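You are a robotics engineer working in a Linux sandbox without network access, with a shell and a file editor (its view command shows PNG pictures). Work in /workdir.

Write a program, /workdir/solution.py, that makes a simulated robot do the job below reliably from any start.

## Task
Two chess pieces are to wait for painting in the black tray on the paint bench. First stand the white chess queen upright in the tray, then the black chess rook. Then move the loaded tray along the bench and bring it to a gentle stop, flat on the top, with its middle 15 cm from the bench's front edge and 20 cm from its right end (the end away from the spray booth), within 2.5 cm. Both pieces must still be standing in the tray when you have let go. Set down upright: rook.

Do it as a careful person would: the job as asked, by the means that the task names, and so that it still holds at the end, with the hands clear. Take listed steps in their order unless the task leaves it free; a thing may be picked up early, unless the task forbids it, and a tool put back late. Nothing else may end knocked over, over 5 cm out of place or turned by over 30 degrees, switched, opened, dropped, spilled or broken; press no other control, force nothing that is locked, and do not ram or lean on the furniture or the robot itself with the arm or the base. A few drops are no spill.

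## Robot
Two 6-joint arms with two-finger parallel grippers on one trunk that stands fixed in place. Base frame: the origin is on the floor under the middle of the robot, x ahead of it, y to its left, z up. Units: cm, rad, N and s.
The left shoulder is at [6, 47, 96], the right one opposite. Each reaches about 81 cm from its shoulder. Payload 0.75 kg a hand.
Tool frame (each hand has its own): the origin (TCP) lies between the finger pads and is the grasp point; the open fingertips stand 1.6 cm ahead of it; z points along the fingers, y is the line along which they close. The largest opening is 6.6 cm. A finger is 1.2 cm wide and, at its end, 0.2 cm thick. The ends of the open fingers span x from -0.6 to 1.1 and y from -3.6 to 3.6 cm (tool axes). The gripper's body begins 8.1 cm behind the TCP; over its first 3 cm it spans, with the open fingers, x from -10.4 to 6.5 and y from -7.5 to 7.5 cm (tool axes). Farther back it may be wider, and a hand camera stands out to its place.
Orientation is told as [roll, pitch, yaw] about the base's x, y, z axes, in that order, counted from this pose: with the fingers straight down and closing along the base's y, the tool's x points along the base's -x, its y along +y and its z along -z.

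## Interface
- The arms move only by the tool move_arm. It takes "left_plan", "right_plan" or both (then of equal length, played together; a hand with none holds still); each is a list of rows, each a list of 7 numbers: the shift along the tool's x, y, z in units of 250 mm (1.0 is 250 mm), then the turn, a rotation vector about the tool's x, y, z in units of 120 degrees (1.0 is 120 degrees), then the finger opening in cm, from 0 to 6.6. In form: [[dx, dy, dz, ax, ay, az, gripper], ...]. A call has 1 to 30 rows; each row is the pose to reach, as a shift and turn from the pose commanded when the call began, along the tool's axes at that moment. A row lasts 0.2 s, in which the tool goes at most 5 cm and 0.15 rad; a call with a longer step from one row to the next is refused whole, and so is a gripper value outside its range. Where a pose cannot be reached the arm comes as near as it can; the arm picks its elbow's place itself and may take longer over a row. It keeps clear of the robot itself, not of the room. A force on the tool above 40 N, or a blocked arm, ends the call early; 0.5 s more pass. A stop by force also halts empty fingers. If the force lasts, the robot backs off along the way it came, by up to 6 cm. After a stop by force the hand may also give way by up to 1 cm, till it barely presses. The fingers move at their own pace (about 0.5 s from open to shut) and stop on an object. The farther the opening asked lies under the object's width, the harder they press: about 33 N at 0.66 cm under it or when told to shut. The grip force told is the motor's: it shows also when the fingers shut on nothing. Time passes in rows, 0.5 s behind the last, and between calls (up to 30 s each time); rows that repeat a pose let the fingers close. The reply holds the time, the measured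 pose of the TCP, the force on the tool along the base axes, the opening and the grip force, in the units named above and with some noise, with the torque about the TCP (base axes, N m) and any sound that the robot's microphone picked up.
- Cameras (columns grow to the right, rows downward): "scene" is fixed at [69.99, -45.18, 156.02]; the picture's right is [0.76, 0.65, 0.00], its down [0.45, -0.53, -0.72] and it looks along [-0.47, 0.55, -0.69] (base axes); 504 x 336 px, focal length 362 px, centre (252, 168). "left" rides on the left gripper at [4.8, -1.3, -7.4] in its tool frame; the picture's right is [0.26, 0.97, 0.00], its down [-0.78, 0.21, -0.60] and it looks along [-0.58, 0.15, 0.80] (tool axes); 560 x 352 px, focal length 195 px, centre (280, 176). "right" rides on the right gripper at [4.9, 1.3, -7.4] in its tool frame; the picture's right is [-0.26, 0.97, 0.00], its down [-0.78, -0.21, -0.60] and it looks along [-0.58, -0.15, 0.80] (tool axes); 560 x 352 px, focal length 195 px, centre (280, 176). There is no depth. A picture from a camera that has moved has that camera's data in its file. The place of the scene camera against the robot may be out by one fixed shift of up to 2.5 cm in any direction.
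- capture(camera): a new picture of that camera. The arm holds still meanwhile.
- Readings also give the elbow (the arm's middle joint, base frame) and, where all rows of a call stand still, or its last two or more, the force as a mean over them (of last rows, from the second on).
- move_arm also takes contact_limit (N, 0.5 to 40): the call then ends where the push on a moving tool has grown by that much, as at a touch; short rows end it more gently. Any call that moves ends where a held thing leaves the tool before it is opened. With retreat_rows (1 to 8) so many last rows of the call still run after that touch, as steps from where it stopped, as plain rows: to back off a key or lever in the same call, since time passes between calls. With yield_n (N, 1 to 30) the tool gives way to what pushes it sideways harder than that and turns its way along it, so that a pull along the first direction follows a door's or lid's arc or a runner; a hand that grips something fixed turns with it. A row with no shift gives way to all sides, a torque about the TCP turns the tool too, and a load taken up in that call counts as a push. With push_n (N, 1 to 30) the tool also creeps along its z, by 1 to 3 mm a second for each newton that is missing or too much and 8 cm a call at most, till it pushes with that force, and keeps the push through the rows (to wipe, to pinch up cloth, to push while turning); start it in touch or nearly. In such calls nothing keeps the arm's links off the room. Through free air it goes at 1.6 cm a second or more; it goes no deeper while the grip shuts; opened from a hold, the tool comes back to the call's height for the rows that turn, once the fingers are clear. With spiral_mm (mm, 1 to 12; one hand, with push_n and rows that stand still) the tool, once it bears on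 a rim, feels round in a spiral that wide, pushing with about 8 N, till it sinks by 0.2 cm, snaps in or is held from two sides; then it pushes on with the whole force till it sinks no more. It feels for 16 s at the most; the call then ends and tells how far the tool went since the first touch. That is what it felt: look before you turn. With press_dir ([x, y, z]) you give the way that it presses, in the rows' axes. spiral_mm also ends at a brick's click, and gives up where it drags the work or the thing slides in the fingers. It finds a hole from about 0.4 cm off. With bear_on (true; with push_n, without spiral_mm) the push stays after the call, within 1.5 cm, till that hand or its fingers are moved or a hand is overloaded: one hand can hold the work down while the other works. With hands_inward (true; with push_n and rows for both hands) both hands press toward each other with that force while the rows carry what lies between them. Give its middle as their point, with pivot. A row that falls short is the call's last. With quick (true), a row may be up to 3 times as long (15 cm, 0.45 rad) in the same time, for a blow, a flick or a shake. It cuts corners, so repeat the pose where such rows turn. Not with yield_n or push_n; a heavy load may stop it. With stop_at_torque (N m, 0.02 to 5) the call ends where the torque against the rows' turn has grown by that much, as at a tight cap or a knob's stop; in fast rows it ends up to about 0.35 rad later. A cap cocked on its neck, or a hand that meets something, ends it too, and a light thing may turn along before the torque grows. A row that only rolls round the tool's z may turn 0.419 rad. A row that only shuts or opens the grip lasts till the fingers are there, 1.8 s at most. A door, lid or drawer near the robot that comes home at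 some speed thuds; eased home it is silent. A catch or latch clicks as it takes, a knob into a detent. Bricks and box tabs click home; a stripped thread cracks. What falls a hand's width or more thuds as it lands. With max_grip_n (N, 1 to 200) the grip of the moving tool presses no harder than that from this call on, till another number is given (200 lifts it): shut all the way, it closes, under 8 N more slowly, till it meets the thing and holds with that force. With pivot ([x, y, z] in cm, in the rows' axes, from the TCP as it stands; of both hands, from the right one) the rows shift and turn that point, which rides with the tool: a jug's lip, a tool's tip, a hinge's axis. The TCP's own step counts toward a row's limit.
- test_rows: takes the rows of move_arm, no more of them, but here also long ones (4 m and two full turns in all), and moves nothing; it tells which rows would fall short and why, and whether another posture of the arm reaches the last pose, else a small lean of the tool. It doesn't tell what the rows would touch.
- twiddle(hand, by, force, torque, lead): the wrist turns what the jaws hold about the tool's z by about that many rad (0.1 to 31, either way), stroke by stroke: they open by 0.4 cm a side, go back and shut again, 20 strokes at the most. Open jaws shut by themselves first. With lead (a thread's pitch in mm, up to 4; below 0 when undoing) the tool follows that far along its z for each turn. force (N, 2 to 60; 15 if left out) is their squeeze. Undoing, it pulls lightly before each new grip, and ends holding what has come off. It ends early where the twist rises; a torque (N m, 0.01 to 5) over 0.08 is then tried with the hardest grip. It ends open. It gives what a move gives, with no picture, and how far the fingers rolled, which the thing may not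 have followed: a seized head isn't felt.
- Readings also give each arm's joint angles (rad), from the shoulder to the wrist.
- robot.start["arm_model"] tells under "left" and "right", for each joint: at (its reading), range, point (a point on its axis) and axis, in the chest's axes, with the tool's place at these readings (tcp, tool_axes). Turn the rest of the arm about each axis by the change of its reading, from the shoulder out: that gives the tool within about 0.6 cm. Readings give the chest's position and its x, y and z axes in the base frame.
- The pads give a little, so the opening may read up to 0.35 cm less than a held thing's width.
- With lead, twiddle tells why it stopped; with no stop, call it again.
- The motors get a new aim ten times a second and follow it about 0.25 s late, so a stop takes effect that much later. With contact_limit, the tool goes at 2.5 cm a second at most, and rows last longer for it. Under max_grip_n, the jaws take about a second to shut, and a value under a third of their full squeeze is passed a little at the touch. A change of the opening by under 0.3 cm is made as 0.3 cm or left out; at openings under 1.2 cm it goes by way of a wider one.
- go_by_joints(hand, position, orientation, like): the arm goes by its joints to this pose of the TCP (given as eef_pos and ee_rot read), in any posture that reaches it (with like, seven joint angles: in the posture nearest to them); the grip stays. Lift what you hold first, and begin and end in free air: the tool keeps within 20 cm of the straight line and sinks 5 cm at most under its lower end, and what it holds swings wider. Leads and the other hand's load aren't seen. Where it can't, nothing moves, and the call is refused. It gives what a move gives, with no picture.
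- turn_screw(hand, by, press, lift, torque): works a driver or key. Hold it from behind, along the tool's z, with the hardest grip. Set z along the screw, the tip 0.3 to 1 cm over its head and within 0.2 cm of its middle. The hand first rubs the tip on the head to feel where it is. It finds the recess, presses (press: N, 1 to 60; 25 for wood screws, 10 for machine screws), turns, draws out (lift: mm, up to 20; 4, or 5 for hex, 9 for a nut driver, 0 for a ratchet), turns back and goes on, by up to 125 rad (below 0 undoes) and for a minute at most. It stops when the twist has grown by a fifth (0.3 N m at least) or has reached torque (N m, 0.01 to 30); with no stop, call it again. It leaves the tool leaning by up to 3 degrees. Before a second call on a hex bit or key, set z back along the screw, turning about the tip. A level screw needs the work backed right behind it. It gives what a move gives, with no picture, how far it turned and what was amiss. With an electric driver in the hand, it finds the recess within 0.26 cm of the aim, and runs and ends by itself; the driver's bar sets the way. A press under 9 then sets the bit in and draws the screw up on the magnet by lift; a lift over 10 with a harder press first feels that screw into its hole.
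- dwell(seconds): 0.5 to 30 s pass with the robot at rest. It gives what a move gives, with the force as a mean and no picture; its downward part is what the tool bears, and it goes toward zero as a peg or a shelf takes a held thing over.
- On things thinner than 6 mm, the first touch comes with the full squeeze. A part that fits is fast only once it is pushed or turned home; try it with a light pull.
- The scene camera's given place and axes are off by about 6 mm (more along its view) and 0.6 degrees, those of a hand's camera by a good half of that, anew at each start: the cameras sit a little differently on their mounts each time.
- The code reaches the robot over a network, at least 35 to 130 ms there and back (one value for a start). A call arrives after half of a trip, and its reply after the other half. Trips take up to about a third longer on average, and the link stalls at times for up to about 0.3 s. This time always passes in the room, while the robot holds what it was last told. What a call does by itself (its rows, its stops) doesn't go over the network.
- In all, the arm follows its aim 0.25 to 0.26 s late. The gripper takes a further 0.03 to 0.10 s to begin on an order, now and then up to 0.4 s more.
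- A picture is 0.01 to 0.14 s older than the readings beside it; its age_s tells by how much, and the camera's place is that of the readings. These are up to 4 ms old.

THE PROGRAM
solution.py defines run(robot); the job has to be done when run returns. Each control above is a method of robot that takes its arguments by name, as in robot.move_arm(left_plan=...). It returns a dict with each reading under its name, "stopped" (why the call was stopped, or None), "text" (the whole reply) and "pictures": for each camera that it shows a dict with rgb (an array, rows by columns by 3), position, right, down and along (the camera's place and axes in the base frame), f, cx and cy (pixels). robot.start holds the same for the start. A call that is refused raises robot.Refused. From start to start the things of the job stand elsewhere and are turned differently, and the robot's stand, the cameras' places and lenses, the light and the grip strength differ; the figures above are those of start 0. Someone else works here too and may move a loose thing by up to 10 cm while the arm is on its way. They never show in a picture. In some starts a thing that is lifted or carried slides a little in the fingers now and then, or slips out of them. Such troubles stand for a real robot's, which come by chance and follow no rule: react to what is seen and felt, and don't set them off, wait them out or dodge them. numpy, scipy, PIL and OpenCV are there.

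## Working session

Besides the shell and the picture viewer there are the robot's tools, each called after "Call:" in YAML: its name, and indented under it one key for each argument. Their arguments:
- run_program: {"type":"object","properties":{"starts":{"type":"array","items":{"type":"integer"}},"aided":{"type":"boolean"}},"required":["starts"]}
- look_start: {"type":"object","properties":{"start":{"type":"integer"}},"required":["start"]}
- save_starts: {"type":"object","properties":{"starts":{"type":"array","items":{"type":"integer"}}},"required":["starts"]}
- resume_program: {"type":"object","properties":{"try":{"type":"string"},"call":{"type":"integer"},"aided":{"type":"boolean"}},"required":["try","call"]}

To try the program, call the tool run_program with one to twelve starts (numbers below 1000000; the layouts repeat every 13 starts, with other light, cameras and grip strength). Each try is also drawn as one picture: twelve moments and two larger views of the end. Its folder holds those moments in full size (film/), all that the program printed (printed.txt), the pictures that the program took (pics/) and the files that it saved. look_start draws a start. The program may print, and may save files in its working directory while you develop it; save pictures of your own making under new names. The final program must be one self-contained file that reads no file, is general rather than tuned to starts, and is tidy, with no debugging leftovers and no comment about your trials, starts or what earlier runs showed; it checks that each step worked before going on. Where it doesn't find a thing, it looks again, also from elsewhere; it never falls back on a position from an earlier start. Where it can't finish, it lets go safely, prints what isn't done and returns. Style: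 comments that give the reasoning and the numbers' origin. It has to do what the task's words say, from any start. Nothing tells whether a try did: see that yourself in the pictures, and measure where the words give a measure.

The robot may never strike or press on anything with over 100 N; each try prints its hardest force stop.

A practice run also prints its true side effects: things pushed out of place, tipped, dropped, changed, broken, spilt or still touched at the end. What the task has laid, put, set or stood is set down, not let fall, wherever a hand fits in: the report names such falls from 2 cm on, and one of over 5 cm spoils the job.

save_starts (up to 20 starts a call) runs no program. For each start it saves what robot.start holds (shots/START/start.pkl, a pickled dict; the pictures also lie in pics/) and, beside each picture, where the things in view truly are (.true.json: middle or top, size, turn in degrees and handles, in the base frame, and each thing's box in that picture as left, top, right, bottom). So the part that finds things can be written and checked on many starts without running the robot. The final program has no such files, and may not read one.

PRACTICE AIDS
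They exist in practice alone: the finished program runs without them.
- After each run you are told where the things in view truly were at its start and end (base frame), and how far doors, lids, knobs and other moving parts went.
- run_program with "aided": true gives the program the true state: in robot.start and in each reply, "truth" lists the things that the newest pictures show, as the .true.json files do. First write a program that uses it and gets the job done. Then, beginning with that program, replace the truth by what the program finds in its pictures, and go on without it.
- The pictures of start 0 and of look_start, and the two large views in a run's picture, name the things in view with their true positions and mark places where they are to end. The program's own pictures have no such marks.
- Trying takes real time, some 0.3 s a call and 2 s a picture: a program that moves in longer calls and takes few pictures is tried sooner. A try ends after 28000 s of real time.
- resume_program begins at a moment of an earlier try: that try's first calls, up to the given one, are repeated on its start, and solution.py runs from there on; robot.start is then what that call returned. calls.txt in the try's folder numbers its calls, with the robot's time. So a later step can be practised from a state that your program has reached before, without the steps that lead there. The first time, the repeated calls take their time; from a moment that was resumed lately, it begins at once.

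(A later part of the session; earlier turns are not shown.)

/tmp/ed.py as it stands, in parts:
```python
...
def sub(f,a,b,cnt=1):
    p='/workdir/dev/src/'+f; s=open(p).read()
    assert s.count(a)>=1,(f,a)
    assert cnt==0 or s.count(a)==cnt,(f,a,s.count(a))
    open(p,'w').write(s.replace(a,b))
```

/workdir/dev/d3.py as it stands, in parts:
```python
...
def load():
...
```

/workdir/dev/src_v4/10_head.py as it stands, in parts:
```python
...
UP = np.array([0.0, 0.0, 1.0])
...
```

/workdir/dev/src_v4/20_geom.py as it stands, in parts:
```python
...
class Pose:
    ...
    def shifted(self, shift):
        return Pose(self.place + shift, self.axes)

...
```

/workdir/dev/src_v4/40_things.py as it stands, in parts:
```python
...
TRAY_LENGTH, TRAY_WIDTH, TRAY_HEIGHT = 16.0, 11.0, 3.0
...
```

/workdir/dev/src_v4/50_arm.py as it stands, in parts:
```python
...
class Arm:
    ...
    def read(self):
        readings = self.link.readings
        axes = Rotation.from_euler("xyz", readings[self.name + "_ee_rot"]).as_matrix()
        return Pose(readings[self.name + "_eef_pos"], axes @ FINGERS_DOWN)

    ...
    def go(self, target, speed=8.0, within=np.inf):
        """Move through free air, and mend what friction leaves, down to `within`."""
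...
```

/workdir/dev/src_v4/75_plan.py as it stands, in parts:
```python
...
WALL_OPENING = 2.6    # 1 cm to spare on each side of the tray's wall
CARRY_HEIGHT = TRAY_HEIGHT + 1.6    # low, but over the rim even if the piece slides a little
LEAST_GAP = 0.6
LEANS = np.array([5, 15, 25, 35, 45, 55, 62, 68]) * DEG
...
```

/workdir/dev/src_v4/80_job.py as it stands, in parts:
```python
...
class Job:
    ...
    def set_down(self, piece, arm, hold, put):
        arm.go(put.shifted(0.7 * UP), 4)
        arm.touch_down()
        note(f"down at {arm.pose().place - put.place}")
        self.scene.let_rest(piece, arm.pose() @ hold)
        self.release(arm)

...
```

View /workdir/runs/022_start134/film.png

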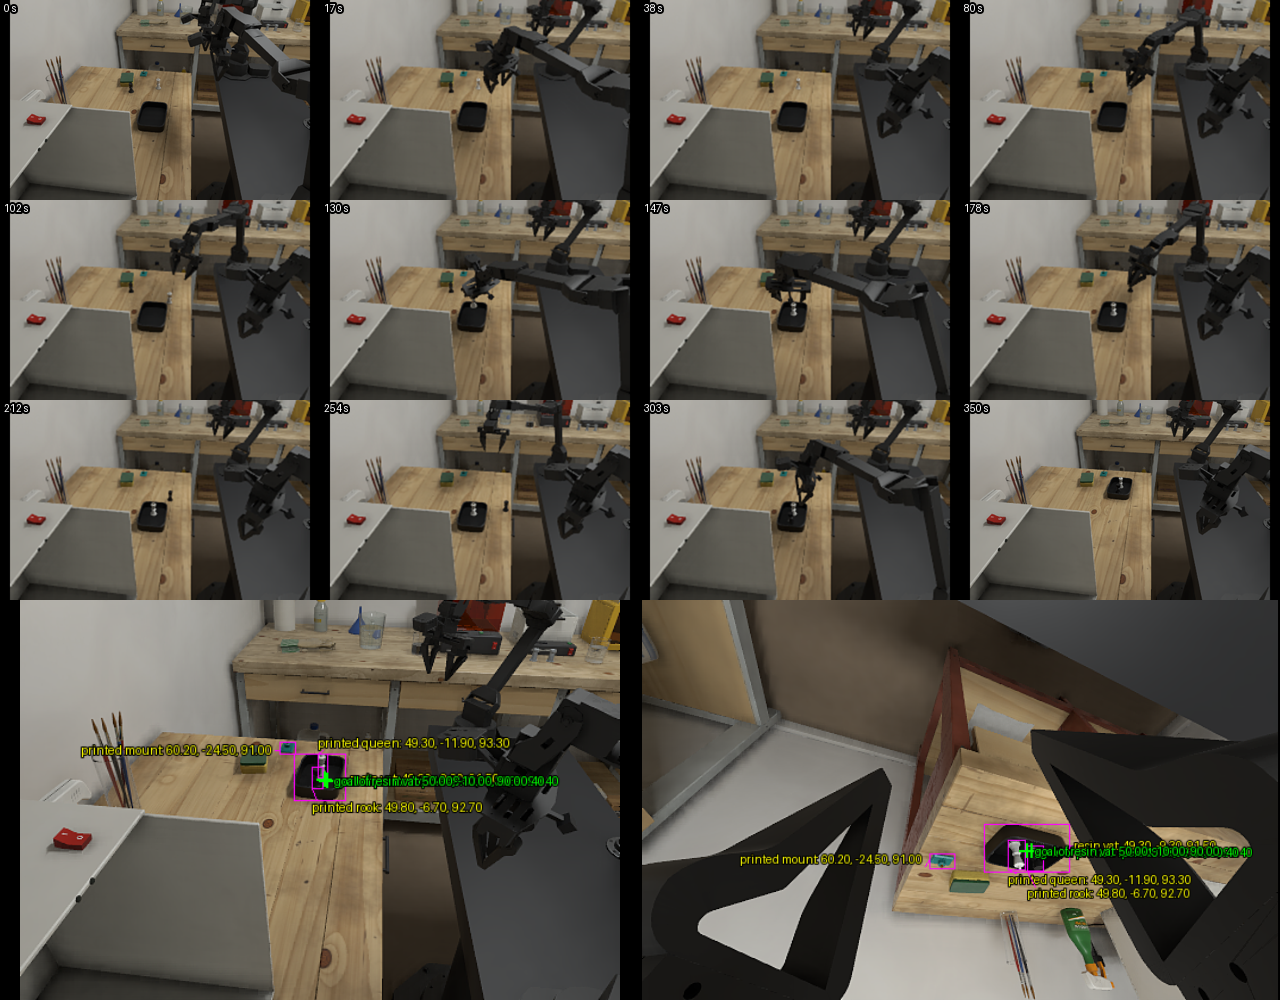

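```bash
cd /workdir/dev; sed -n 1,200p ../runs/022_start130/notes.txt | awk -F'[][]' '$2>=74 && $2<=112' | cut -c1-170; python - <<'E'
import pickle,numpy as np
L=pickle.load(open('/workdir/runs/022_start130/log.pkl','rb'))
for i in range(76,112):
    n,k,r=L[i]
    T={t['name']:t for t in r.get('truth',[])}
    t=T.get('printed rook')
    print(i,n,r.get('t'),r.get('left_eef_pos'),r.get('left_width'),r.get('right_eef_pos'),r.get('right_width'),t and (t['centre'],t.get('tilt')))
E
```

```text
[74] look right agree 208 True d [-0.75  0.44 -0.2 ] [ 0.05 -0.03 -0.09]
[74] follow tray [0.04 0.04] 0.76 shown 5.32
[74] follow queen [-0.02 -0.  ] 0.90 shown 6.00
[74] follow rook [ 0.22 -1.77] 0.02 shown 4.82
[74]   hypothesis 0 [ 45.4  -18.07  92.3 ] 0.73 shown 3.57
[74] find rook [ 45.4  -18.07  92.3 ] axis [0. 0. 1.] 0.73 shown 3.57
[74] way 0.0 cost 8.55
[74] way 2.0 cost 0.02
[74] plan rook right lean 25 head 30 strain 0.08 tilt 0.0
[77] look right agree 76 True d [1.41 0.19 0.96] [-0.05  0.09  0.32]
[77] glance queen [0. 0.] 0.00 shown 0.00
[77] follow rook [-0.03  0.  ] 0.59 shown 1.00
[80] look right agree 24 True d [0.78 0.11 0.54] [-0.03 -0.09  0.03]
[80] glance queen [0. 0.] 0.00 shown 0.00
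[80] follow rook [-0.01 -0.15] 0.49 shown 1.00
[80] at pick [-0.01  0.01  0.06] F [13.8, 10.4, 0.3]
[81] grip 1.79
[81] put lean 25 head 60 strain 0.02 at [34.  0. 90.]
[84] look right agree 40 True d [-0.72  0.1  -0.59] [-0.06  0.2  -0.22]
[84] glance queen [-0.08  0.53] 0.53 shown 0.28
[86] touch [ 0.12  0.14 -0.27] F [0.99, 3.0, 7.73] w 1.63
[87] touch [ 0.02  0.03 -0.02] F [0.6, 2.43, 8.93] w 1.63
[87] down at [0.06 0.15 0.34]
[90] look right agree 55 True d [ 0.08  0.13 -0.01] [ 0.   -0.04  0.  ]
[93] look right agree 166 True d [ 0.41 -1.2  -0.27] [-0.04 -0.02  0.01]
[95] look right agree 158 True d [-0.77  0.61 -0.21] [ 0.09 -0.06 -0.05]
[97] look right agree 125 True d [-0.94  0.24 -0.39] [ 0.01  0.01 -0.14]
[97] follow rook [-0.04  0.13] 0.73 shown 3.00
[97] way 0.0 cost 0.14
[97] plan rook left lean 25 head -60 strain 0.01 tilt 0.0
[101] look left agree 55 True d [-0.07 -0.17  0.02] [-0.05 -0.23  0.17]
[101] glance queen [0.24 0.06] 0.94 shown 0.98
[101] follow rook [0.   0.02] 0.77 shown 1.00
[103] look left agree 27 True d [-0.2  -0.06 -0.29] [-0.02  0.14 -0.02]
[103] glance queen [0.63 0.08] 0.32 shown 0.10
[103] follow rook [-0.07  0.21] 0.74 shown 1.00
[103] at pick [ 0.1   0.16 -0.1 ] F [0.3, -1.2, 5.6]
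[104] grip 1.78
[104] put lean 25 head -45 strain 0.09 at [45.93 15.49 90.4 ]
[108] look left agree 38 True d [ 0.84 -0.06  0.35] [ 0.06 -0.02 -0.03]
[108] glance queen [ 0.05 -0.01] 0.89 shown 0.63
[110] touch [ 0.16 -0.13 -0.87] F [2.36, -1.58, 8.91] w 1.78
[111] touch [ 0.   -0.01  0.  ] F [0.56, -0.02, 8.68] w 1.78
[111] down at [ 0.26 -0.05 -0.1 ]
76 move_arm 165.6 [21.68, 36.64, 110.36] 6.59 [42.69, -19.88, 101.06] 4.61 ([45.4, -18.1, 92.3], 0)
77 capture None None None None None ([45.4, -18.1, 92.3], 0)
78 move_arm 168.3 [21.67, 36.65, 110.36] 6.59 [45.64, -18.29, 93.87] 4.61 ([45.4, -18.1, 92.3], 0)
79 move_arm 169.2 [21.67, 36.65, 110.36] 6.59 [45.52, -18.46, 94.14] 4.61 ([45.4, -18.1, 92.3], 0)
80 capture None None None None None ([45.4, -18.1, 92.3], 0)
81 move_arm 171.7 [21.66, 36.66, 110.37] 6.59 [45.53, -18.48, 94.16] 1.79 ([45.4, -18.1, 92.3], 0)
82 move_arm 173.5 [21.66, 36.66, 110.37] 6.59 [45.44, -18.42, 98.74] 1.79 ([45.3, -18.1, 96.9], 0)
83 move_arm 177.5 [21.65, 36.67, 110.38] 6.59 [34.2, -0.32, 98.31] 1.63 ([34.1, 0.2, 96.0], 4)
84 capture None None None None None ([34.1, 0.3, 96.0], 4)
85 move_arm 179.6 [21.65, 36.67, 110.38] 6.59 [34.09, -0.4, 94.99] 1.63 ([33.9, 0.2, 92.7], 3)
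86 move_arm 181.9 [21.64, 36.67, 110.39] 6.59 [34.21, -0.26, 94.72] 1.63 ([34.0, 0.4, 92.4], 4)
87 move_arm 184.3 [21.64, 36.68, 110.39] 6.59 [34.23, -0.23, 94.7] 1.63 ([34.0, 0.4, 92.4], 3)
88 move_arm 186.1 [21.61, 36.69, 110.39] 6.59 [34.24, -0.23, 94.7] 4.62 ([34.0, 0.4, 92.3], 0)
89 move_arm 188.1 [21.61, 36.69, 110.39] 6.59 [32.78, -3.12, 100.49] 4.62 ([34.0, 0.4, 92.3], 0)
90 capture None None None None None ([34.0, 0.4, 92.3], 0)
91 move_arm 192.6 [21.6, 36.69, 110.4] 6.59 [31.04, -0.7, 102.14] 4.62 ([34.0, 0.4, 92.3], 0)
92 move_arm 193.9 [21.6, 36.7, 110.4] 6.59 [31.01, -0.67, 102.14] 6.59 ([34.0, 0.4, 92.3], 0)
93 capture None None None None None ([34.0, 0.4, 92.3], 0)
94 move_arm 198.8 [21.6, 36.7, 110.41] 6.59 [32.44, -3.34, 102.14] 6.59 ([34.0, 0.4, 92.3], 0)
95 capture None None None None None ([34.0, 0.4, 92.3], 0)
96 move_arm 203.7 [21.59, 36.7, 110.42] 6.59 [35.29, -3.1, 102.18] 6.59 ([34.0, 0.4, 92.3], 0)
97 capture None None None None None ([34.0, 0.4, 92.3], 0)
98 move_arm 210.4 [21.58, 36.71, 110.43] 6.59 [21.82, -36.79, 110.66] 6.59 ([34.0, 0.4, 92.3], 0)
99 move_arm 214.6 [33.08, 2.7, 100.06] 6.59 [21.78, -36.89, 110.61] 6.59 ([34.0, 0.4, 92.3], 0)
100 move_arm 216.7 [33.0, 2.53, 100.15] 4.53 [21.76, -36.89, 110.6] 6.59 ([34.0, 0.4, 92.3], 0)
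101 capture None None None None None ([34.0, 0.4, 92.3], 0)
102 move_arm 219.1 [34.27, 0.9, 94.16] 4.53 [21.74, -36.9, 110.59] 6.59 ([34.0, 0.4, 92.3], 0)
103 capture None None None None None ([34.0, 0.4, 92.3], 0)
104 move_arm 221.5 [34.34, 0.92, 94.09] 1.78 [21.72, -36.91, 110.6] 6.59 ([34.2, 0.5, 92.3], 0)
105 move_arm 223.3 [34.4, 0.85, 98.59] 1.78 [21.71, -36.92, 110.6] 6.59 ([34.3, 0.5, 96.8], 0)
106 move_arm 225.9 [37.06, 10.68, 98.98] 1.78 [21.7, -36.92, 110.59] 6.59 ([37.0, 10.3, 97.2], 0)
107 move_arm 228.2 [46.04, 15.91, 98.65] 1.78 [21.69, -36.92, 110.59] 6.59 ([46.0, 15.7, 96.9], 1)
108 capture None None None None None ([46.0, 15.7, 96.9], 1)
109 move_arm 230.3 [46.15, 15.89, 95.36] 1.78 [21.68, -36.93, 110.59] 6.59 ([46.1, 15.6, 93.5], 0)
110 move_arm 232.7 [46.31, 15.76, 94.49] 1.78 [21.67, -36.93, 110.59] 6.59 ([46.3, 15.5, 92.7], 0)
111 move_arm 235.0 [46.31, 15.75, 94.49] 1.78 [21.66, -36.92, 110.59] 6.59 ([46.3, 15.5, 92.7], 0)
```

```bash
cd /workdir/dev; ls ../runs | sed 's/_start.*//' | sort | uniq -c | tr '\n' ' '; cat > f1.py <<'E'
import glob,pickle,numpy as np,os
np.set_printoptions(precision=2,suppress=True)
tot=0
for d in sorted(glob.glob('/workdir/runs/*')):
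    if not os.path.exists(d+'/log.pkl'): continue
    try: L=pickle.load(open(d+'/log.pkl','rb'))
    except Exception as e: continue
    st={}
    for i,(n,k,r) in enumerate(L):
        if 'left_width' not in r: continue
        T={t['name']:t for t in r.get('truth',[])}
        for a in('left','right'):
            w=r[a+'_width']; p=np.array(r[a+'_eef_pos'])
            plan=k.get(a+'_plan')
            if plan and plan[-1][6]==0 and 0.9<w<2.5:
                near=[(np.linalg.norm(np.array(T[nm]['centre'])-p),nm) for nm in('printed queen','printed rook') if nm in T]
                if not near or min(near)[0]>5: continue
                nm=min(near)[1]; dz=T[nm]['centre'][2]-p[2]
                if a not in st: st[a]=[i,w,dz,nm,0]; tot+=1
                elif (abs(w-st[a][1])>0.08 or dz-st[a][2]<-0.4) and not st[a][4]:
                    print(d.split('/')[-1],i,nm,'w',st[a][1],w,'dz %.2f'%(dz-st[a][2]),'tilt',T[nm].get('tilt')); st[a][4]=1
            elif plan: st.pop(a,None)
print(tot)
E
python f1.py
```

```text
      1 002       1 003       6 007       1 008       2 009      12 010      12 011       1 012       4 013       2 014       8 015      12 016       6 017       1 018      12 019      12 020      12 021      12 022 011_start20 35 printed queen w 1.82 1.67 dz -0.24 tilt 4
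011_start24 52 printed rook w 1.51 1.62 dz 0.05 tilt 0
011_start25 53 printed rook w 1.82 1.61 dz -0.89 tilt 3
014_start26 37 printed queen w 1.71 1.63 dz 0.07 tilt 0
015_start29 34 printed queen w 1.66 1.66 dz -0.42 tilt 1
015_start30 55 printed queen w 1.7 1.6 dz -0.14 tilt 2
016_start11021 33 printed queen w 1.74 1.64 dz -0.34 tilt 3
016_start11021 57 printed rook w 1.67 1.57 dz -0.39 tilt 1
016_start3005 59 printed rook w 1.57 1.46 dz -0.03 tilt 3
017_start44 110 printed rook w 1.32 1.32 dz -1.70 tilt 49
019_start37 53 printed rook w 1.63 1.54 dz -0.17 tilt 1
019_start46 59 printed rook w 1.67 1.59 dz -0.42 tilt 0
019_start46 103 printed rook w 1.79 1.71 dz -0.40 tilt 1
021_start112 58 printed rook w 1.72 1.62 dz -0.48 tilt 1
021_start113 59 printed rook w 1.76 1.68 dz -0.37 tilt 0
022_start130 83 printed rook w 1.79 1.63 dz -0.45 tilt 4
022_start131 34 printed queen w 1.54 1.42 dz -0.14 tilt 2
022_start133 79 printed rook w 1.77 1.62 dz -0.10 tilt 4
253
```

```bash
cd /workdir/dev; python - <<'E'
exec(open('/tmp/ed.py').read())
sub('75_plan.py','''CARRY_HEIGHT = TRAY_HEIGHT + 1.6    # low, but over the rim even if the piece slides a little
''','''MOST_SLIDE = 1.6      # a piece may slide in the fingers; by more, its head is past their tips
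CARRY_HEIGHT = TRAY_HEIGHT + MOST_SLIDE    # low, but surely over the rim
''')
sub('80_job.py','''        arm.go(put.shifted(0.7 * UP), 4)
''','''        """The last of the way goes by feel, as the piece may hang lower than it was gripped."""
        arm.go(put.shifted(MOST_SLIDE * UP), 4)
''')
E
cat shuffle.py; cat fault.py; python mk.py dev shuffle
```

```text
# ---- dev only: rearrange the things at random, then run the job from scratch
_recorded=run
def run(robot):
    global _rec
    _rec=_Rec(robot); rng=np.random.default_rng()
    j=Job(robot); j.survey(0); sc=j.scene; home=[Pose([31,17,111],FINGERS_DOWN),Pose([26.5,-12,111],FINGERS_DOWN)]
    def edge(lo,hi): return lo+(hi-lo)*rng.beta(.5,.5)
    clut=Room([sc.clutter],[]).tree
    for _ in range(3000):
        tray=Pose(sc.corner([edge(8,29),edge(34,56),0]),turn(rng.choice([0,rng.uniform(-30,30)])*DEG*UP))
        if np.linalg.norm(tray.place[:2]-[6,47])>63: continue
        P=[sc.corner([edge(2.2,29),edge(3.5,36),0])]
        P.append(P[0]+level(rng.uniform(0,7))*rng.uniform(4.6,6) if rng.random()<.35 else sc.corner([edge(2.2,29),edge(3.5,36),0])); rng.shuffle(P)
        way=cKDTree(np.vstack([sc.tray.pose.toward(tray,s)(solid_points(sc.tray)) for s in np.linspace(0,1,12)]))
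        if any(sc.inside_edges(p)<2.2 or way.query(p+UP)[0]<3.2 or sc.inside_tray(p)>0 or np.abs(tray.inverse()(p)[:2]/[5.5,8]).max()<1 or clut.query(p+UP)[0]<3.3 for p in P): continue
        if np.linalg.norm(P[0]-P[1])<4.6 or np.linalg.norm(P[0]-sc.rook.pose.place)<4.6: continue
        if all(plan_move(j.arms,sc.room(pc),pc,[p],0.)[0]<np.inf for pc,p in zip((sc.queen,sc.rook),P)): break
    for pc,p in zip((sc.queen,sc.rook),P):
        for _ in range(2):
            try:
                c,plan=plan_move(j.arms,sc.room(pc),pc,[p],0.)
                if plan: j.move_piece(pc,*plan,[p])
                break
            except Trouble as t: print('(shuffle:',t,')'); j.free_hands(); j.survey(0)
    way=(tray.place-sc.tray.pose.place)*[1,1,0]; c,(arm,pinch)=plan_slide(j.arms,sc,way)
    if c<np.inf:
        j.travel(arm,backed(pinch)); arm.set_jaws(WALL_OPENING); 
        try: j.check(arm)
        except Trouble as t:
            print("(shuffle:",t,")"); j.survey(0); way=(tray.place-sc.tray.pose.place)*[1,1,0]; c,(arm,pinch)=plan_slide(j.arms,sc,way); j.travel(arm,backed(pinch)); arm.set_jaws(WALL_OPENING); j.look(arm)
        arm.go(pinch,5,.25); j.grip(arm,ON_WALL,'wall')
        end=tray@sc.tray.pose.inverse()@pinch
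        if arm.strain(end)>1: end=pinch.shifted(way)
        arm.go(end,6); arm.touch_down(); sc.tray.pose=end@pinch.inverse()@sc.tray.pose; j.release(arm)
    for a in j.arms: j.travel(a,j.station(a,*PARK)); a.set_jaws(WIDE_OPEN)
    for a,h in zip(j.arms,home): a.go(h,12)
    start={**robot.start,**j.link.readings,'pictures':{n:robot.capture(camera=n)['pictures'][n] for n in('left','right')}}
    T={t['name']:t for t in robot.capture(camera='scene').get('truth',[])}
    print('shuffled',*[f"{n[-5:]} {T[n]['centre']} {T[n]['tilt']}" for n in('printed queen','printed rook','resin vat') if n in T],T.get('resin vat',{}).get('yaw'))
    open('notes.txt','w').close()
    class Second:
        Refused=robot.Refused
        def __getattr__(s,n): return getattr(robot,n)
    r=Second(); r.start=start; _recorded(r)


# ---- dev only: drop a carried piece, to exercise the recovery
import random as _random
_drop=dict(left=_random.choice([1,2]),done=False)
_get=_Rec.__getattr__
def _faulty(s,n):
    g=_get(s,n)
    if n!='move_arm': return g
    def h(**k):
        a='left' if 'left_plan' in k else 'right'; rows=k[a+'_plan']
        last=[r for _,_,r in s.log if 'left_width' in r][-1]
        if not _drop['done'] and rows[0][6]==0 and 1.1<last[a+'_width']<2.4 and np.linalg.norm(rows[-1][:3])*25>8:
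            _drop['left']-=1
            if _drop['left']==0:
                _drop['done']=True
                j=max(5,int(len(rows)*_random.choice([_random.uniform(.1,.7),1.0]))); rows=[list(r) for r in rows[:j]]
                ang=_random.choice([0,25,40,-30])*DEG
                for q in range(6):
                    r=list(rows[j-1]); r[3:6]=turn_vector(turn(np.array(r[3:6])*120*DEG)@turn([0,-ang*(q+1)/6,0]))/(120*DEG); r=[float(x) for x in r]; rows.append(r)
                rows=rows[:30]
                note(f'FAULT drop after {j} rows, tilt {ang/DEG:.0f}')
                g(**{a+'_plan':rows})
                g(**{a+'_plan':[[0.]*6+[3.6]]*3})
                r=dict(g(**{a+'_plan':[[0.]*6+[0.]]*3})); r['stopped']='the held thing left the tool'
                return r
        return g(**k)
    return h
_Rec.__getattr__=_faulty
1714 lines
```

Call:
run_program:
  starts: [135,136,137,138,139,140,141,142,143,144,145,146]
  aided: true

```text
start 135: the program ran to its end; ended at 427 s after 189 calls; force stops 0; side effects: none; picture: runs/023_start135/film.png
truly, at the start (base frame, cm): printed queen middle [48.4, 9.4, 92.9], turned -46.0 degrees; vat top [38.4, 18.6, 90.4], turned 90.0 degrees; printed rook middle [41.8, 1.8, 92.3], turned 151.0 degrees; resin vat middle [38.4, 18.6, 91.5], turned 90.0 degrees; paint bench front top top [38.5, 17.5, 90.0], turned -90.0 degrees; printed mount middle [52.4, -14.5, 91.0], turned 90.0 degrees; sponge middle [57.0, -5.0, 91.6]; paint bench second drawer middle [45.0, 12.3, 76.8], slid to 0.0 (shut 0.0, open 36.0); spray cleaner middle [72.0, 43.0, 101.2], turned -90.0 degrees; spray cleaner trigger middle [72.0, 46.1, 108.0], turned to -0.0 degrees (shut 0.0, open 20.0); art brush middle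 [77.0, 19.5, 102.6], turned -172.0 degrees; art brush middle [77.5, 21.2, 102.6], turned 139.0 degrees; art brush middle [77.7, 18.5, 102.4], turned -175.0 degrees
truly, at the end (base frame, cm): printed queen middle [39.8, -2.3, 93.3], turned -48.0 degrees; vat top [39.7, 0.2, 90.4], turned 89.0 degrees; printed rook middle [40.0, 2.9, 92.7], turned 165.0 degrees; resin vat middle [39.7, 0.2, 91.5], turned 89.0 degrees; paint bench front top top [38.5, 17.5, 90.0], turned -90.0 degrees; printed mount middle [52.4, -14.5, 91.0], turned 90.0 degrees
truly, parts that move: paint bench second drawer slides from 0 (shut) to 360 (open) mm: 0 at the start, 0 to 0 on the way, 0 at the end; spray cleaner trigger turns from 0 (shut) to 20 (open) degrees: -0 at the start, -0 to -0 on the way, -0 at the end
shuffled queen [52.1, 3.0, 92.9] 0  rook [26.7, -16.5, 92.3] 0 n vat [42.7, 18.7, 91.5] 0 90.0
Done.

start 136: the program ran to its end; ended at 491 s after 228 calls; force stops 0; side effects: none; picture: runs/023_start136/film.png
truly, at the start (base frame, cm): printed queen middle [46.5, 1.0, 92.9], turned -115.0 degrees; vat top [35.9, 32.6, 90.4], turned 90.0 degrees; printed rook middle [41.6, 0.7, 92.3], turned 82.0 degrees; resin vat middle [35.9, 32.6, 91.5], turned 90.0 degrees; paint bench front top top [38.5, 17.5, 90.0], turned -90.0 degrees; paint bench second drawer middle [45.0, 12.3, 76.8], slid to 0.0 (shut 0.0, open 36.0); sponge middle [57.0, -5.0, 91.6]; spray cleaner middle [72.0, 43.0, 101.2], turned -90.0 degrees; spray cleaner trigger middle [72.0, 46.1, 108.0], turned to -0.0 degrees (shut 0.0, open 20.0); art brush middle [77.0, 19.5, 102.6], turned -172.0 degrees; art brush middle [77.5, 21.2, 102.6], turned 139.0 degrees
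truly, at the end (base frame, cm): printed queen middle [38.8, -2.2, 93.3], turned -91.0 degrees; vat top [39.0, 0.1, 90.4], turned 84.0 degrees; printed rook middle [39.5, 3.3, 92.7], turned 78.0 degrees; resin vat middle [39.0, 0.1, 91.5], turned 84.0 degrees; paint bench front top top [38.5, 17.5, 90.0], turned -90.0 degrees; printed mount middle [50.5, -14.5, 91.0], turned 90.0 degrees
truly, parts that move: paint bench second drawer slides from 0 (shut) to 360 (open) mm: 0 at the start, 0 to 0 on the way, 0 at the end; spray cleaner trigger turns from 0 (shut) to 20 (open) degrees: -0 at the start, -0 to -0 on the way, -0 at the end; paint bench first drawer slides from 0 (shut) to 360 (open) mm: 0 at the start, 0 to 0 on the way, 0 at the end
(shuffle: the queen is not where it was )
shuffled queen [29.9, 13.8, 92.9] 0  rook [25.9, 10.5, 92.3] 0 n vat [38.8, 28.2, 91.5] 0 89.0
Done.

start 137: the program ran to its end; ended at 416 s after 190 calls; force stops 0; side effects: none; picture: runs/023_start137/film.png
truly, at the start (base frame, cm): printed queen middle [51.1, 6.6, 92.9], turned 75.0 degrees; vat top [39.9, 34.1, 90.4], turned 90.0 degrees; printed rook middle [43.7, -16.0, 92.3], turned 48.0 degrees; resin vat middle [39.9, 34.1, 91.5], turned 90.0 degrees; paint bench front top top [38.5, 17.5, 90.0], turned -90.0 degrees; printed mount middle [50.3, -14.5, 91.0], turned 90.0 degrees; sponge middle [57.0, -5.0, 91.6]; paint bench second drawer middle [45.0, 12.3, 76.8], slid to 0.0 (shut 0.0, open 36.0)
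truly, at the end (base frame, cm): printed queen middle [39.1, -1.8, 93.3], turned 102.0 degrees; vat top [39.3, -0.4, 90.4], turned 75.0 degrees; printed rook middle [39.8, 3.8, 92.7], turned 72.0 degrees; resin vat middle [39.3, -0.4, 91.5], turned 75.0 degrees; paint bench front top top [38.5, 17.5, 90.0], turned -90.0 degrees; printed mount middle [50.3, -14.5, 91.0], turned 90.0 degrees; spray booth power switch middle [54.9, 62.0, 120.9], turned to -11.0 degrees (shut -11.0, open 11.0)
truly, parts that move: paint bench second drawer slides from 0 (shut) to 360 (open) mm: 0 at the start, 0 to 0 on the way, 0 at the end; spray booth power switch turns from -11 (shut) to 11 (open) degrees: -11 at the start, -11 to -11 on the way, -11 at the end; spray cleaner trigger turns from 0 (shut) to 20 (open) degrees: -0 at the start, -0 to -0 on the way, -0 at the end
shuffled queen [31.8, 11.8, 92.9] 0  rook [39.4, 1.4, 92.3] 0 n vat [49.0, 35.4, 91.5] 0 75.0
Done.

start 138: the program ran to its end; ended at 393 s after 186 calls; force stops 0; side effects: none; picture: runs/023_start138/film.png
truly, at the start (base frame, cm): printed queen middle [37.2, -3.0, 92.9], turned 117.0 degrees; vat top [55.4, 13.9, 90.4], turned 90.0 degrees; printed rook middle [35.9, 1.8, 92.3], turned 132.0 degrees; resin vat middle [55.4, 13.9, 91.5], turned 90.0 degrees; paint bench front top top [48.5, 12.5, 90.0], turned -90.0 degrees; printed mount middle [48.7, -19.5, 91.0], turned 90.0 degrees; sponge middle [67.0, -10.0, 91.6]; paint bench second drawer middle [55.0, 7.3, 76.8], slid to 0.0 (shut 0.0, open 36.0)
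truly, at the end (base frame, cm): printed queen middle [47.6, -6.5, 93.3], turned 78.0 degrees; vat top [49.2, -4.8, 90.4], turned 68.0 degrees; printed rook middle [49.9, -2.2, 92.7], turned 92.0 degrees; resin vat middle [49.2, -4.8, 91.5], turned 68.0 degrees; paint bench front top top [48.5, 12.5, 90.0], turned -90.0 degrees; printed mount middle [48.7, -19.5, 91.0], turned 90.0 degrees
truly, parts that move: paint bench second drawer slides from 0 (shut) to 360 (open) mm: 0 at the start, 0 to 0 on the way, 0 at the end
shuffled queen [36.4, -18.0, 92.9] 0  rook [38.0, -6.4, 92.3] 0 n vat [42.5, 9.1, 91.5] 0 71.0
Done.

start 139: the program ran to its end; ended at 511 s after 235 calls; force stops 0; side effects: none; picture: runs/023_start139/film.png
truly, at the start (base frame, cm): printed queen middle [42.6, -2.3, 92.9], turned -33.0 degrees; vat top [35.2, 17.2, 90.4], turned 90.0 degrees; printed rook middle [36.5, -6.7, 92.3], turned -69.0 degrees; resin vat middle [35.2, 17.2, 91.5], turned 90.0 degrees; paint bench front top top [38.5, 12.5, 90.0], turned -90.0 degrees; printed mount middle [48.3, -19.5, 91.0], turned 90.0 degrees; sponge middle [57.0, -10.0, 91.6]; paint bench second drawer middle [45.0, 7.3, 76.8], slid to 0.0 (shut 0.0, open 36.0)
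truly, at the end (base frame, cm): printed queen middle [38.8, -7.9, 93.3], turned 27.0 degrees; vat top [39.1, -5.4, 90.4], turned 91.0 degrees; printed rook middle [38.9, -2.8, 92.7], turned -100.0 degrees; resin vat middle [39.1, -5.4, 91.5], turned 91.0 degrees; paint bench front top top [38.5, 12.5, 90.0], turned -90.0 degrees; printed mount middle [48.3, -19.5, 91.0], turned 90.0 degrees
truly, parts that move: paint bench second drawer slides from 0 (shut) to 360 (open) mm: 0 at the start, 0 to 0 on the way, 0 at the end; spray cleaner trigger turns from 0 (shut) to 20 (open) degrees: -0 at the start, -0 to -0 on the way, -0 at the end; paint bench first drawer slides from 0 (shut) to 360 (open) mm: 0 at the start, 0 to 0 on the way, 0 at the end
shuffled queen [26.4, -20.0, 92.9] 0  rook [31.8, -20.9, 92.3] 0 n vat [33.1, 21.5, 91.5] 0 91.0
Done.

start 140: the program ran to its end; ended at 530 s after 237 calls; force stops 0; side effects: none; picture: runs/023_start140/film.png
truly, at the start (base frame, cm): printed queen middle [45.2, -3.1, 92.9], turned 69.0 degrees; vat top [50.8, 16.5, 90.4], turned 90.0 degrees; printed rook middle [52.6, 3.6, 92.3], turned -6.0 degrees; resin vat middle [50.8, 16.5, 91.5], turned 90.0 degrees; paint bench front top top [38.5, 12.5, 90.0], turned -90.0 degrees; printed mount middle [52.0, -19.5, 91.0], turned 90.0 degrees; sponge middle [57.0, -10.0, 91.6]; paint bench second drawer middle [45.0, 7.3, 76.8], slid to 0.0 (shut 0.0, open 36.0)
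truly, at the end (base frame, cm): printed queen middle [40.1, -8.0, 93.3], turned 113.0 degrees; vat top [39.8, -5.4, 90.4], turned 91.0 degrees; printed rook middle [39.9, -2.4, 92.7], turned 18.0 degrees; resin vat middle [39.8, -5.4, 91.5], turned 91.0 degrees; paint bench front top top [38.5, 12.5, 90.0], turned -90.0 degrees; printed mount middle [52.0, -19.5, 91.0], turned 90.0 degrees
truly, parts that move: paint bench second drawer slides from 0 (shut) to 360 (open) mm: 0 at the start, 0 to 0 on the way, 0 at the end; spray cleaner trigger turns from 0 (shut) to 20 (open) degrees: -0 at the start, -0 to -0 on the way, -0 at the end
shuffled queen [37.4, -16.8, 92.9] 0  rook [40.0, -11.6, 92.3] 0 n vat [43.0, 29.9, 91.5] 0 93.0
Done.

start 141: the program ran to its end; ended at 449 s after 212 calls; force stops 0; side effects: none; picture: runs/023_start141/film.png
truly, at the start (base frame, cm): printed queen middle [40.1, -2.9, 92.9], turned -21.0 degrees; vat top [57.1, 13.7, 90.4], turned 90.0 degrees; printed rook middle [45.7, -5.7, 92.3], turned 76.0 degrees; resin vat middle [57.1, 13.7, 91.5], turned 90.0 degrees; paint bench front top top [43.5, 12.5, 90.0], turned -90.0 degrees; printed mount middle [56.1, -19.5, 91.0], turned 90.0 degrees; sponge middle [62.0, -10.0, 91.6]; paint bench second drawer middle [50.0, 7.3, 76.8], slid to 0.0 (shut 0.0, open 36.0)
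truly, at the end (base frame, cm): printed queen middle [45.7, -7.1, 93.3], turned -16.0 degrees; vat top [44.2, -4.6, 90.4], turned 93.0 degrees; printed rook middle [45.0, -1.4, 92.7], turned 139.0 degrees; resin vat middle [44.2, -4.6, 91.5], turned 93.0 degrees; paint bench front top top [43.5, 12.5, 90.0], turned -90.0 degrees; printed mount middle [56.1, -19.5, 91.0], turned 90.0 degrees
truly, parts that move: paint bench second drawer slides from 0 (shut) to 360 (open) mm: 0 at the start, 0 to 0 on the way, 0 at the end; spray cleaner trigger turns from 0 (shut) to 20 (open) degrees: -0 at the start, -0 to -0 on the way, -0 at the end
(shuffle: the rook is not where it was )
shuffled queen [36.9, 12.5, 92.9] 0  rook [31.8, 10.7, 92.3] 0 n vat [57.1, 29.5, 91.5] 0 94.0
Done.

start 142: the simulator could not run this start; take another

start 143: the program ran to its end; ended at 614 s after 271 calls; force stops 0; side effects: none; picture: runs/023_start143/film.png
truly, at the start (base frame, cm): printed queen middle [25.6, 10.1, 92.9], turned -157.0 degrees; vat top [45.9, 12.9, 90.4], turned 90.0 degrees; printed rook middle [42.1, -10.7, 92.3], turned 168.0 degrees; resin vat middle [45.9, 12.9, 91.5], turned 90.0 degrees; paint bench front top top [38.5, 12.5, 90.0], turned -90.0 degrees; printed mount middle [40.5, -19.5, 91.0], turned 90.0 degrees; sponge middle [57.0, -10.0, 91.6]; paint bench second drawer middle [45.0, 7.3, 76.8], slid to 0.0 (shut 0.0, open 36.0)
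truly, at the end (base frame, cm): printed queen middle [39.2, -8.2, 93.3], turned -172.0 degrees; vat top [39.2, -5.3, 90.4], turned 87.0 degrees; printed rook middle [39.3, -2.4, 92.7], turned -147.0 degrees; resin vat middle [39.2, -5.3, 91.5], turned 87.0 degrees; paint bench front top top [38.5, 12.5, 90.0], turned -90.0 degrees; printed mount middle [40.5, -19.5, 91.0], turned 90.0 degrees
truly, parts that move: paint bench second drawer slides from 0 (shut) to 360 (open) mm: 0 at the start, 0 to 0 on the way, 0 at the end; spray cleaner trigger turns from 0 (shut) to 20 (open) degrees: -0 at the start, -0 to -0 on the way, -0 at the end; paint bench first drawer slides from 0 (shut) to 360 (open) mm: 0 at the start, 0 to 0 on the way, 0 at the end
(shuffle: the queen is not where it was )
shuffled queen [51.3, -18.7, 92.9] 0  rook [48.6, -22.2, 92.3] 0 n vat [35.5, 27.3, 91.5] 0 90.0
Done.

start 144: the program ran to its end; ended at 457 s after 213 calls; force stops 0; side effects: none; picture: runs/023_start144/film.png
truly, at the start (base frame, cm): printed queen middle [53.9, 1.7, 92.9], turned 86.0 degrees; vat top [48.9, 18.6, 90.4], turned 90.0 degrees; printed rook middle [49.7, -12.8, 92.3], turned 139.0 degrees; resin vat middle [48.9, 18.6, 91.5], turned 90.0 degrees; paint bench front top top [43.5, 12.5, 90.0], turned -90.0 degrees; printed mount middle [55.0, -19.5, 91.0], turned 90.0 degrees; sponge middle [62.0, -10.0, 91.6]; paint bench second drawer middle [50.0, 7.3, 76.8], slid to 0.0 (shut 0.0, open 36.0)
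truly, at the end (base frame, cm): printed queen middle [44.2, -7.5, 93.3], turned 145.0 degrees; vat top [44.3, -4.9, 90.4], turned 88.0 degrees; printed rook middle [44.6, -2.2, 92.7], turned 109.0 degrees; resin vat middle [44.3, -4.9, 91.5], turned 88.0 degrees; paint bench front top top [43.5, 12.5, 90.0], turned -90.0 degrees; printed mount middle [55.0, -19.5, 91.0], turned 90.0 degrees
truly, parts that move: paint bench second drawer slides from 0 (shut) to 360 (open) mm: 0 at the start, 0 to 0 on the way, 0 at the end; spray cleaner trigger turns from 0 (shut) to 20 (open) degrees: -0 at the start, -0 to -0 on the way, -0 at the end; paint bench first drawer slides from 0 (shut) to 360 (open) mm: 0 at the start, 0 to 0 on the way, 0 at the end
shuffled queen [42.7, -18.1, 92.9] 0  rook [37.8, 10.8, 92.3] 0 n vat [53.6, 29.5, 91.5] 0 89.0
Done.

start 145: the program ran to its end; ended at 504 s after 231 calls; force stops 0; side effects: none; picture: runs/023_start145/film.png
truly, at the start (base frame, cm): printed queen middle [33.5, -6.6, 92.9], turned -172.0 degrees; vat top [34.5, 23.3, 90.4], turned 90.0 degrees; printed rook middle [36.8, -13.1, 92.3], turned -138.0 degrees; resin vat middle [34.5, 23.3, 91.5], turned 90.0 degrees; paint bench front top top [38.5, 7.5, 90.0], turned -90.0 degrees; printed mount middle [48.3, -24.5, 91.0], turned 90.0 degrees; sponge middle [57.0, -15.0, 91.6]; paint bench second drawer middle [45.0, 2.3, 76.8], slid to 0.0 (shut 0.0, open 36.0)
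truly, at the end (base frame, cm): printed queen middle [39.2, -12.4, 93.3], turned -164.0 degrees; vat top [39.3, -9.6, 90.4], turned 88.0 degrees; printed rook middle [39.5, -6.7, 92.7], turned -126.0 degrees; resin vat middle [39.3, -9.6, 91.5], turned 88.0 degrees; paint bench front top top [38.5, 7.5, 90.0], turned -90.0 degrees; printed mount middle [48.3, -24.5, 91.0], turned 90.0 degrees; spray booth power switch middle [54.9, 52.0, 120.9], turned to -11.0 degrees (shut -11.0, open 11.0); sponge middle [57.0, -15.0, 91.6]
truly, parts that move: paint bench second drawer slides from 0 (shut) to 360 (open) mm: 0 at the start, 0 to 0 on the way, 0 at the end; spray booth power switch turns from -11 (shut) to 11 (open) degrees: -11 at the start, -11 to -11 on the way, -11 at the end; spray cleaner trigger turns from 0 (shut) to 20 (open) degrees: -0 at the start, -0 to -0 on the way, -0 at the end
(shuffle: the rook is not where it was )
(shuffle: the queen is not where it was )
shuffled queen [39.1, 5.7, 92.9] 0  rook [34.1, -8.3, 92.3] 0 n vat [37.2, 21.8, 91.5] 0 91.0
Done.

start 146: the program ran to its end; ended at 508 s after 237 calls; force stops 0; side effects: none; picture: runs/023_start146/film.png
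truly, at the start (base frame, cm): printed queen middle [41.1, -1.9, 92.9], turned -42.0 degrees; vat top [48.2, 10.3, 90.4], turned 90.0 degrees; printed rook middle [41.6, -8.3, 92.3], turned -168.0 degrees; resin vat middle [48.2, 10.3, 91.5], turned 90.0 degrees; paint bench front top top [43.5, 12.5, 90.0], turned -90.0 degrees; printed mount middle [55.0, -19.5, 91.0], turned 90.0 degrees; sponge middle [62.0, -10.0, 91.6]; paint bench second drawer middle [50.0, 7.3, 76.8], slid to 0.0 (shut 0.0, open 36.0)
truly, at the end (base frame, cm): printed queen middle [46.1, -4.9, 93.3], turned 17.0 degrees; vat top [45.0, -4.9, 90.4], turned 115.0 degrees; printed rook middle [43.6, -1.5, 92.7], turned -124.0 degrees; resin vat middle [45.0, -4.9, 91.5], turned 115.0 degrees; paint bench front top top [43.5, 12.5, 90.0], turned -90.0 degrees; printed mount middle [55.0, -19.5, 91.0], turned 90.0 degrees
truly, parts that move: paint bench second drawer slides from 0 (shut) to 360 (open) mm: 0 at the start, 0 to 0 on the way, 0 at the end; spray cleaner trigger turns from 0 (shut) to 20 (open) degrees: -0 at the start, -0 to -0 on the way, -0 at the end
(shuffle: the rook is not where it was )
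shuffled queen [47.1, -1.8, 92.9] 0  rook [32.8, -4.1, 92.3] 0 n vat [40.3, 22.6, 91.5] 0 115.0
Done.
```

```bash
cd /workdir/dev; ls ../runs/023_start142 2>&1 | head; cat ../runs/023_start142/printed.txt 2>/dev/null | tail -3; python ev2.py '023_start13'; python ev2.py '023_start14[013456]'; python c20.py '023_start13' | tail; python d7.py 023_start13 '023_start14[013456]' 2>&1 | cut -c1-200; grep -h "touch" ../runs/023*/notes.txt | cut -c1-40 | head -24
```

```text
ls: cannot access '../runs/023_start142': No such file or directory
023_start135 99 
023_start136 95 
023_start137 95 [33] queen slid [-0.4  0.4 -0. ]; [57]  rook slid [-0.5  0.6 -0. ]
023_start138 97 
023_start139 143 [33] queen slid [-0.8  0.1 -0.2]
023_start140 145 
023_start141 95 [32] queen slid [-0.2 -0.4  0.2]; [56]  rook slid [ 0.5 -0.4  0.1]
023_start143 142 
023_start144 121 
023_start145 102 
023_start146 117 [58]  rook slid [ 0.2 -0.4 -0.3]
023_start137 [79]slide q[-0.3  0.8] [79]slide r[-0.4  0.7] [80]slide q[-0.1  0.5] [80]slide r[0.  0.6]
023_start138 [80]slide q[-1.2  0. ] [80]slide r[-0.4  0.3]
023_start139 [127]slide q[-0.4 -0.2]
agree True 263 med 95 max 183 15(135:53) 16(141:73) 24(138:29) 24(140:55) 24(146:105)
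down 29 med -0.18 max -0.06 -0.36(141:60) -0.34(141:36) -0.34(144:38) -0.26(136:37) -0.26(140:62)
find queen 12 med 0.84 max 0.94 0.63(136:24) 0.75(137:24) 0.81(139:24) 0.82(143:24) 0.83(140:24)
find rook 11 med 0.79 max 0.85 0.63(143:24) 0.68(139:24) 0.75(135:24) 0.75(141:24) 0.77(140:24)
find tray 11 med 0.76 max 0.89 0.64(139:24) 0.65(145:24) 0.69(143:24) 0.74(135:24) 0.76(138:24)
follow queen 38 med 0.85 max 0.95 0.09(146:93) 0.74(139:139) 0.75(143:138) 0.76(145:78) 0.77(145:49)
follow queen single 30 med 0.88 max 0.97 0.76(143:50) 0.8(137:29) 0.81(143:27) 0.81(146:29) 0.82(143:52)
follow rook 26 med 0.75 max 1.01 0.6(140:121) 0.61(141:70) 0.62(137:71) 0.67(145:98) 0.68(143:138) 0.68(144:97) 0.7(145:78) 0.71(139:139) 0.71(143:93) 0.74(135:77) 0.74(136:72)
follow rook single 28 med 0.76 max 0.83 0.57(143:76) 0.61(143:73) 0.62(140:78) 0.63(139:78) 0.66(135:53) 0.7(139:75) 0.7(145:54) 0.72(140:76) 0.73(138:53) 0.73(140:102) 0.73(141:53)
follow tray 34 med 0.65 max 0.79 0.52(145:78) 0.54(143:120) 0.57(136:72) 0.57(137:71) 0.58(139:121)
glance queen 24 med 0.85 max 0.97 0.58(146:60) 0.65(138:60) 0.76(139:107) 0.77(135:61) 0.77(141:57)
glance rook 14 med 0.78 max 0.84 0.57(143:27) 0.58(143:29) 0.65(139:27) 0.7(141:27) 0.73(140:30)
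grip head 29 med 1.78 max 1.89 1.6(146:54) 1.63(135:54) 1.63(146:30) 1.65(137:54) 1.68(144:56)
grip wall 12 med 0.6 max 0.63 0.37(146:80) 0.58(144:103) 0.59(138:79) 0.59(140:126) 0.59(141:76)
miss pick 29 med -0.16 max -0.04 -0.44(139:29) -0.36(136:29) -0.34(139:78) -0.3(146:53) -0.24(137:53)
miss pinch 12 med -0.2 max -0.12 -0.36(145:85) -0.33(141:76) -0.31(138:79) -0.3(137:78) -0.28(135:82)
[36] touch [-0.06  0.   -0.83] F [2.67, 
[37] touch [ 0.08 -0.09 -0.73] F [3.0, -
[38] touch [ 0.01 -0.01 -0.01] F [2.66, 
[63] touch [ 0.02 -0.03 -0.65] F [2.5, -
[64] touch [ 0.02  0.01 -0.63] F [2.57, 
[65] touch [ 0.03 -0.03 -0.27] F [2.42, 
[66] touch [ 0.01  0.   -0.01] F [1.96, 
[84] touch [ 0.21 -0.35 -0.06] F [-3.39,
[35] touch [ 0.04  0.08 -1.27] F [1.56, 
[36] touch [ 0.04 -0.05 -0.6 ] F [2.12, 
[37] touch [ 0.03 -0.02  0.  ] F [1.13, 
[60] touch [ 0.02  0.07 -0.91] F [0.94, 
[61] touch [-0.04  0.02 -0.78] F [1.02, 
[62] touch [ 0.02 -0.01 -0.01] F [0.32, 
[80] touch [ 0.19 -0.31 -0.08] F [-3.78,
[36] touch [-0.04  0.   -1.94] F [1.88, 
[37] touch [0.05 0.   0.  ] F [0.74, -1.
[60] touch [ 0.05 -0.2  -1.67] F [3.35, 
[61] touch [ 0.01  0.   -0.01] F [3.88, 
[81] touch [ 0.01 -0.32  0.  ] F [-1.0, 
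[36] touch [ 0.17  0.21 -1.48] F [3.7, 5
[37] touch [-0.02 -0.01  0.  ] F [5.46, 
[62] touch [ 0.06 -0.02 -1.12] F [2.47, 
[63] touch [ 0.07 -0.11 -0.48] F [2.86, 
```

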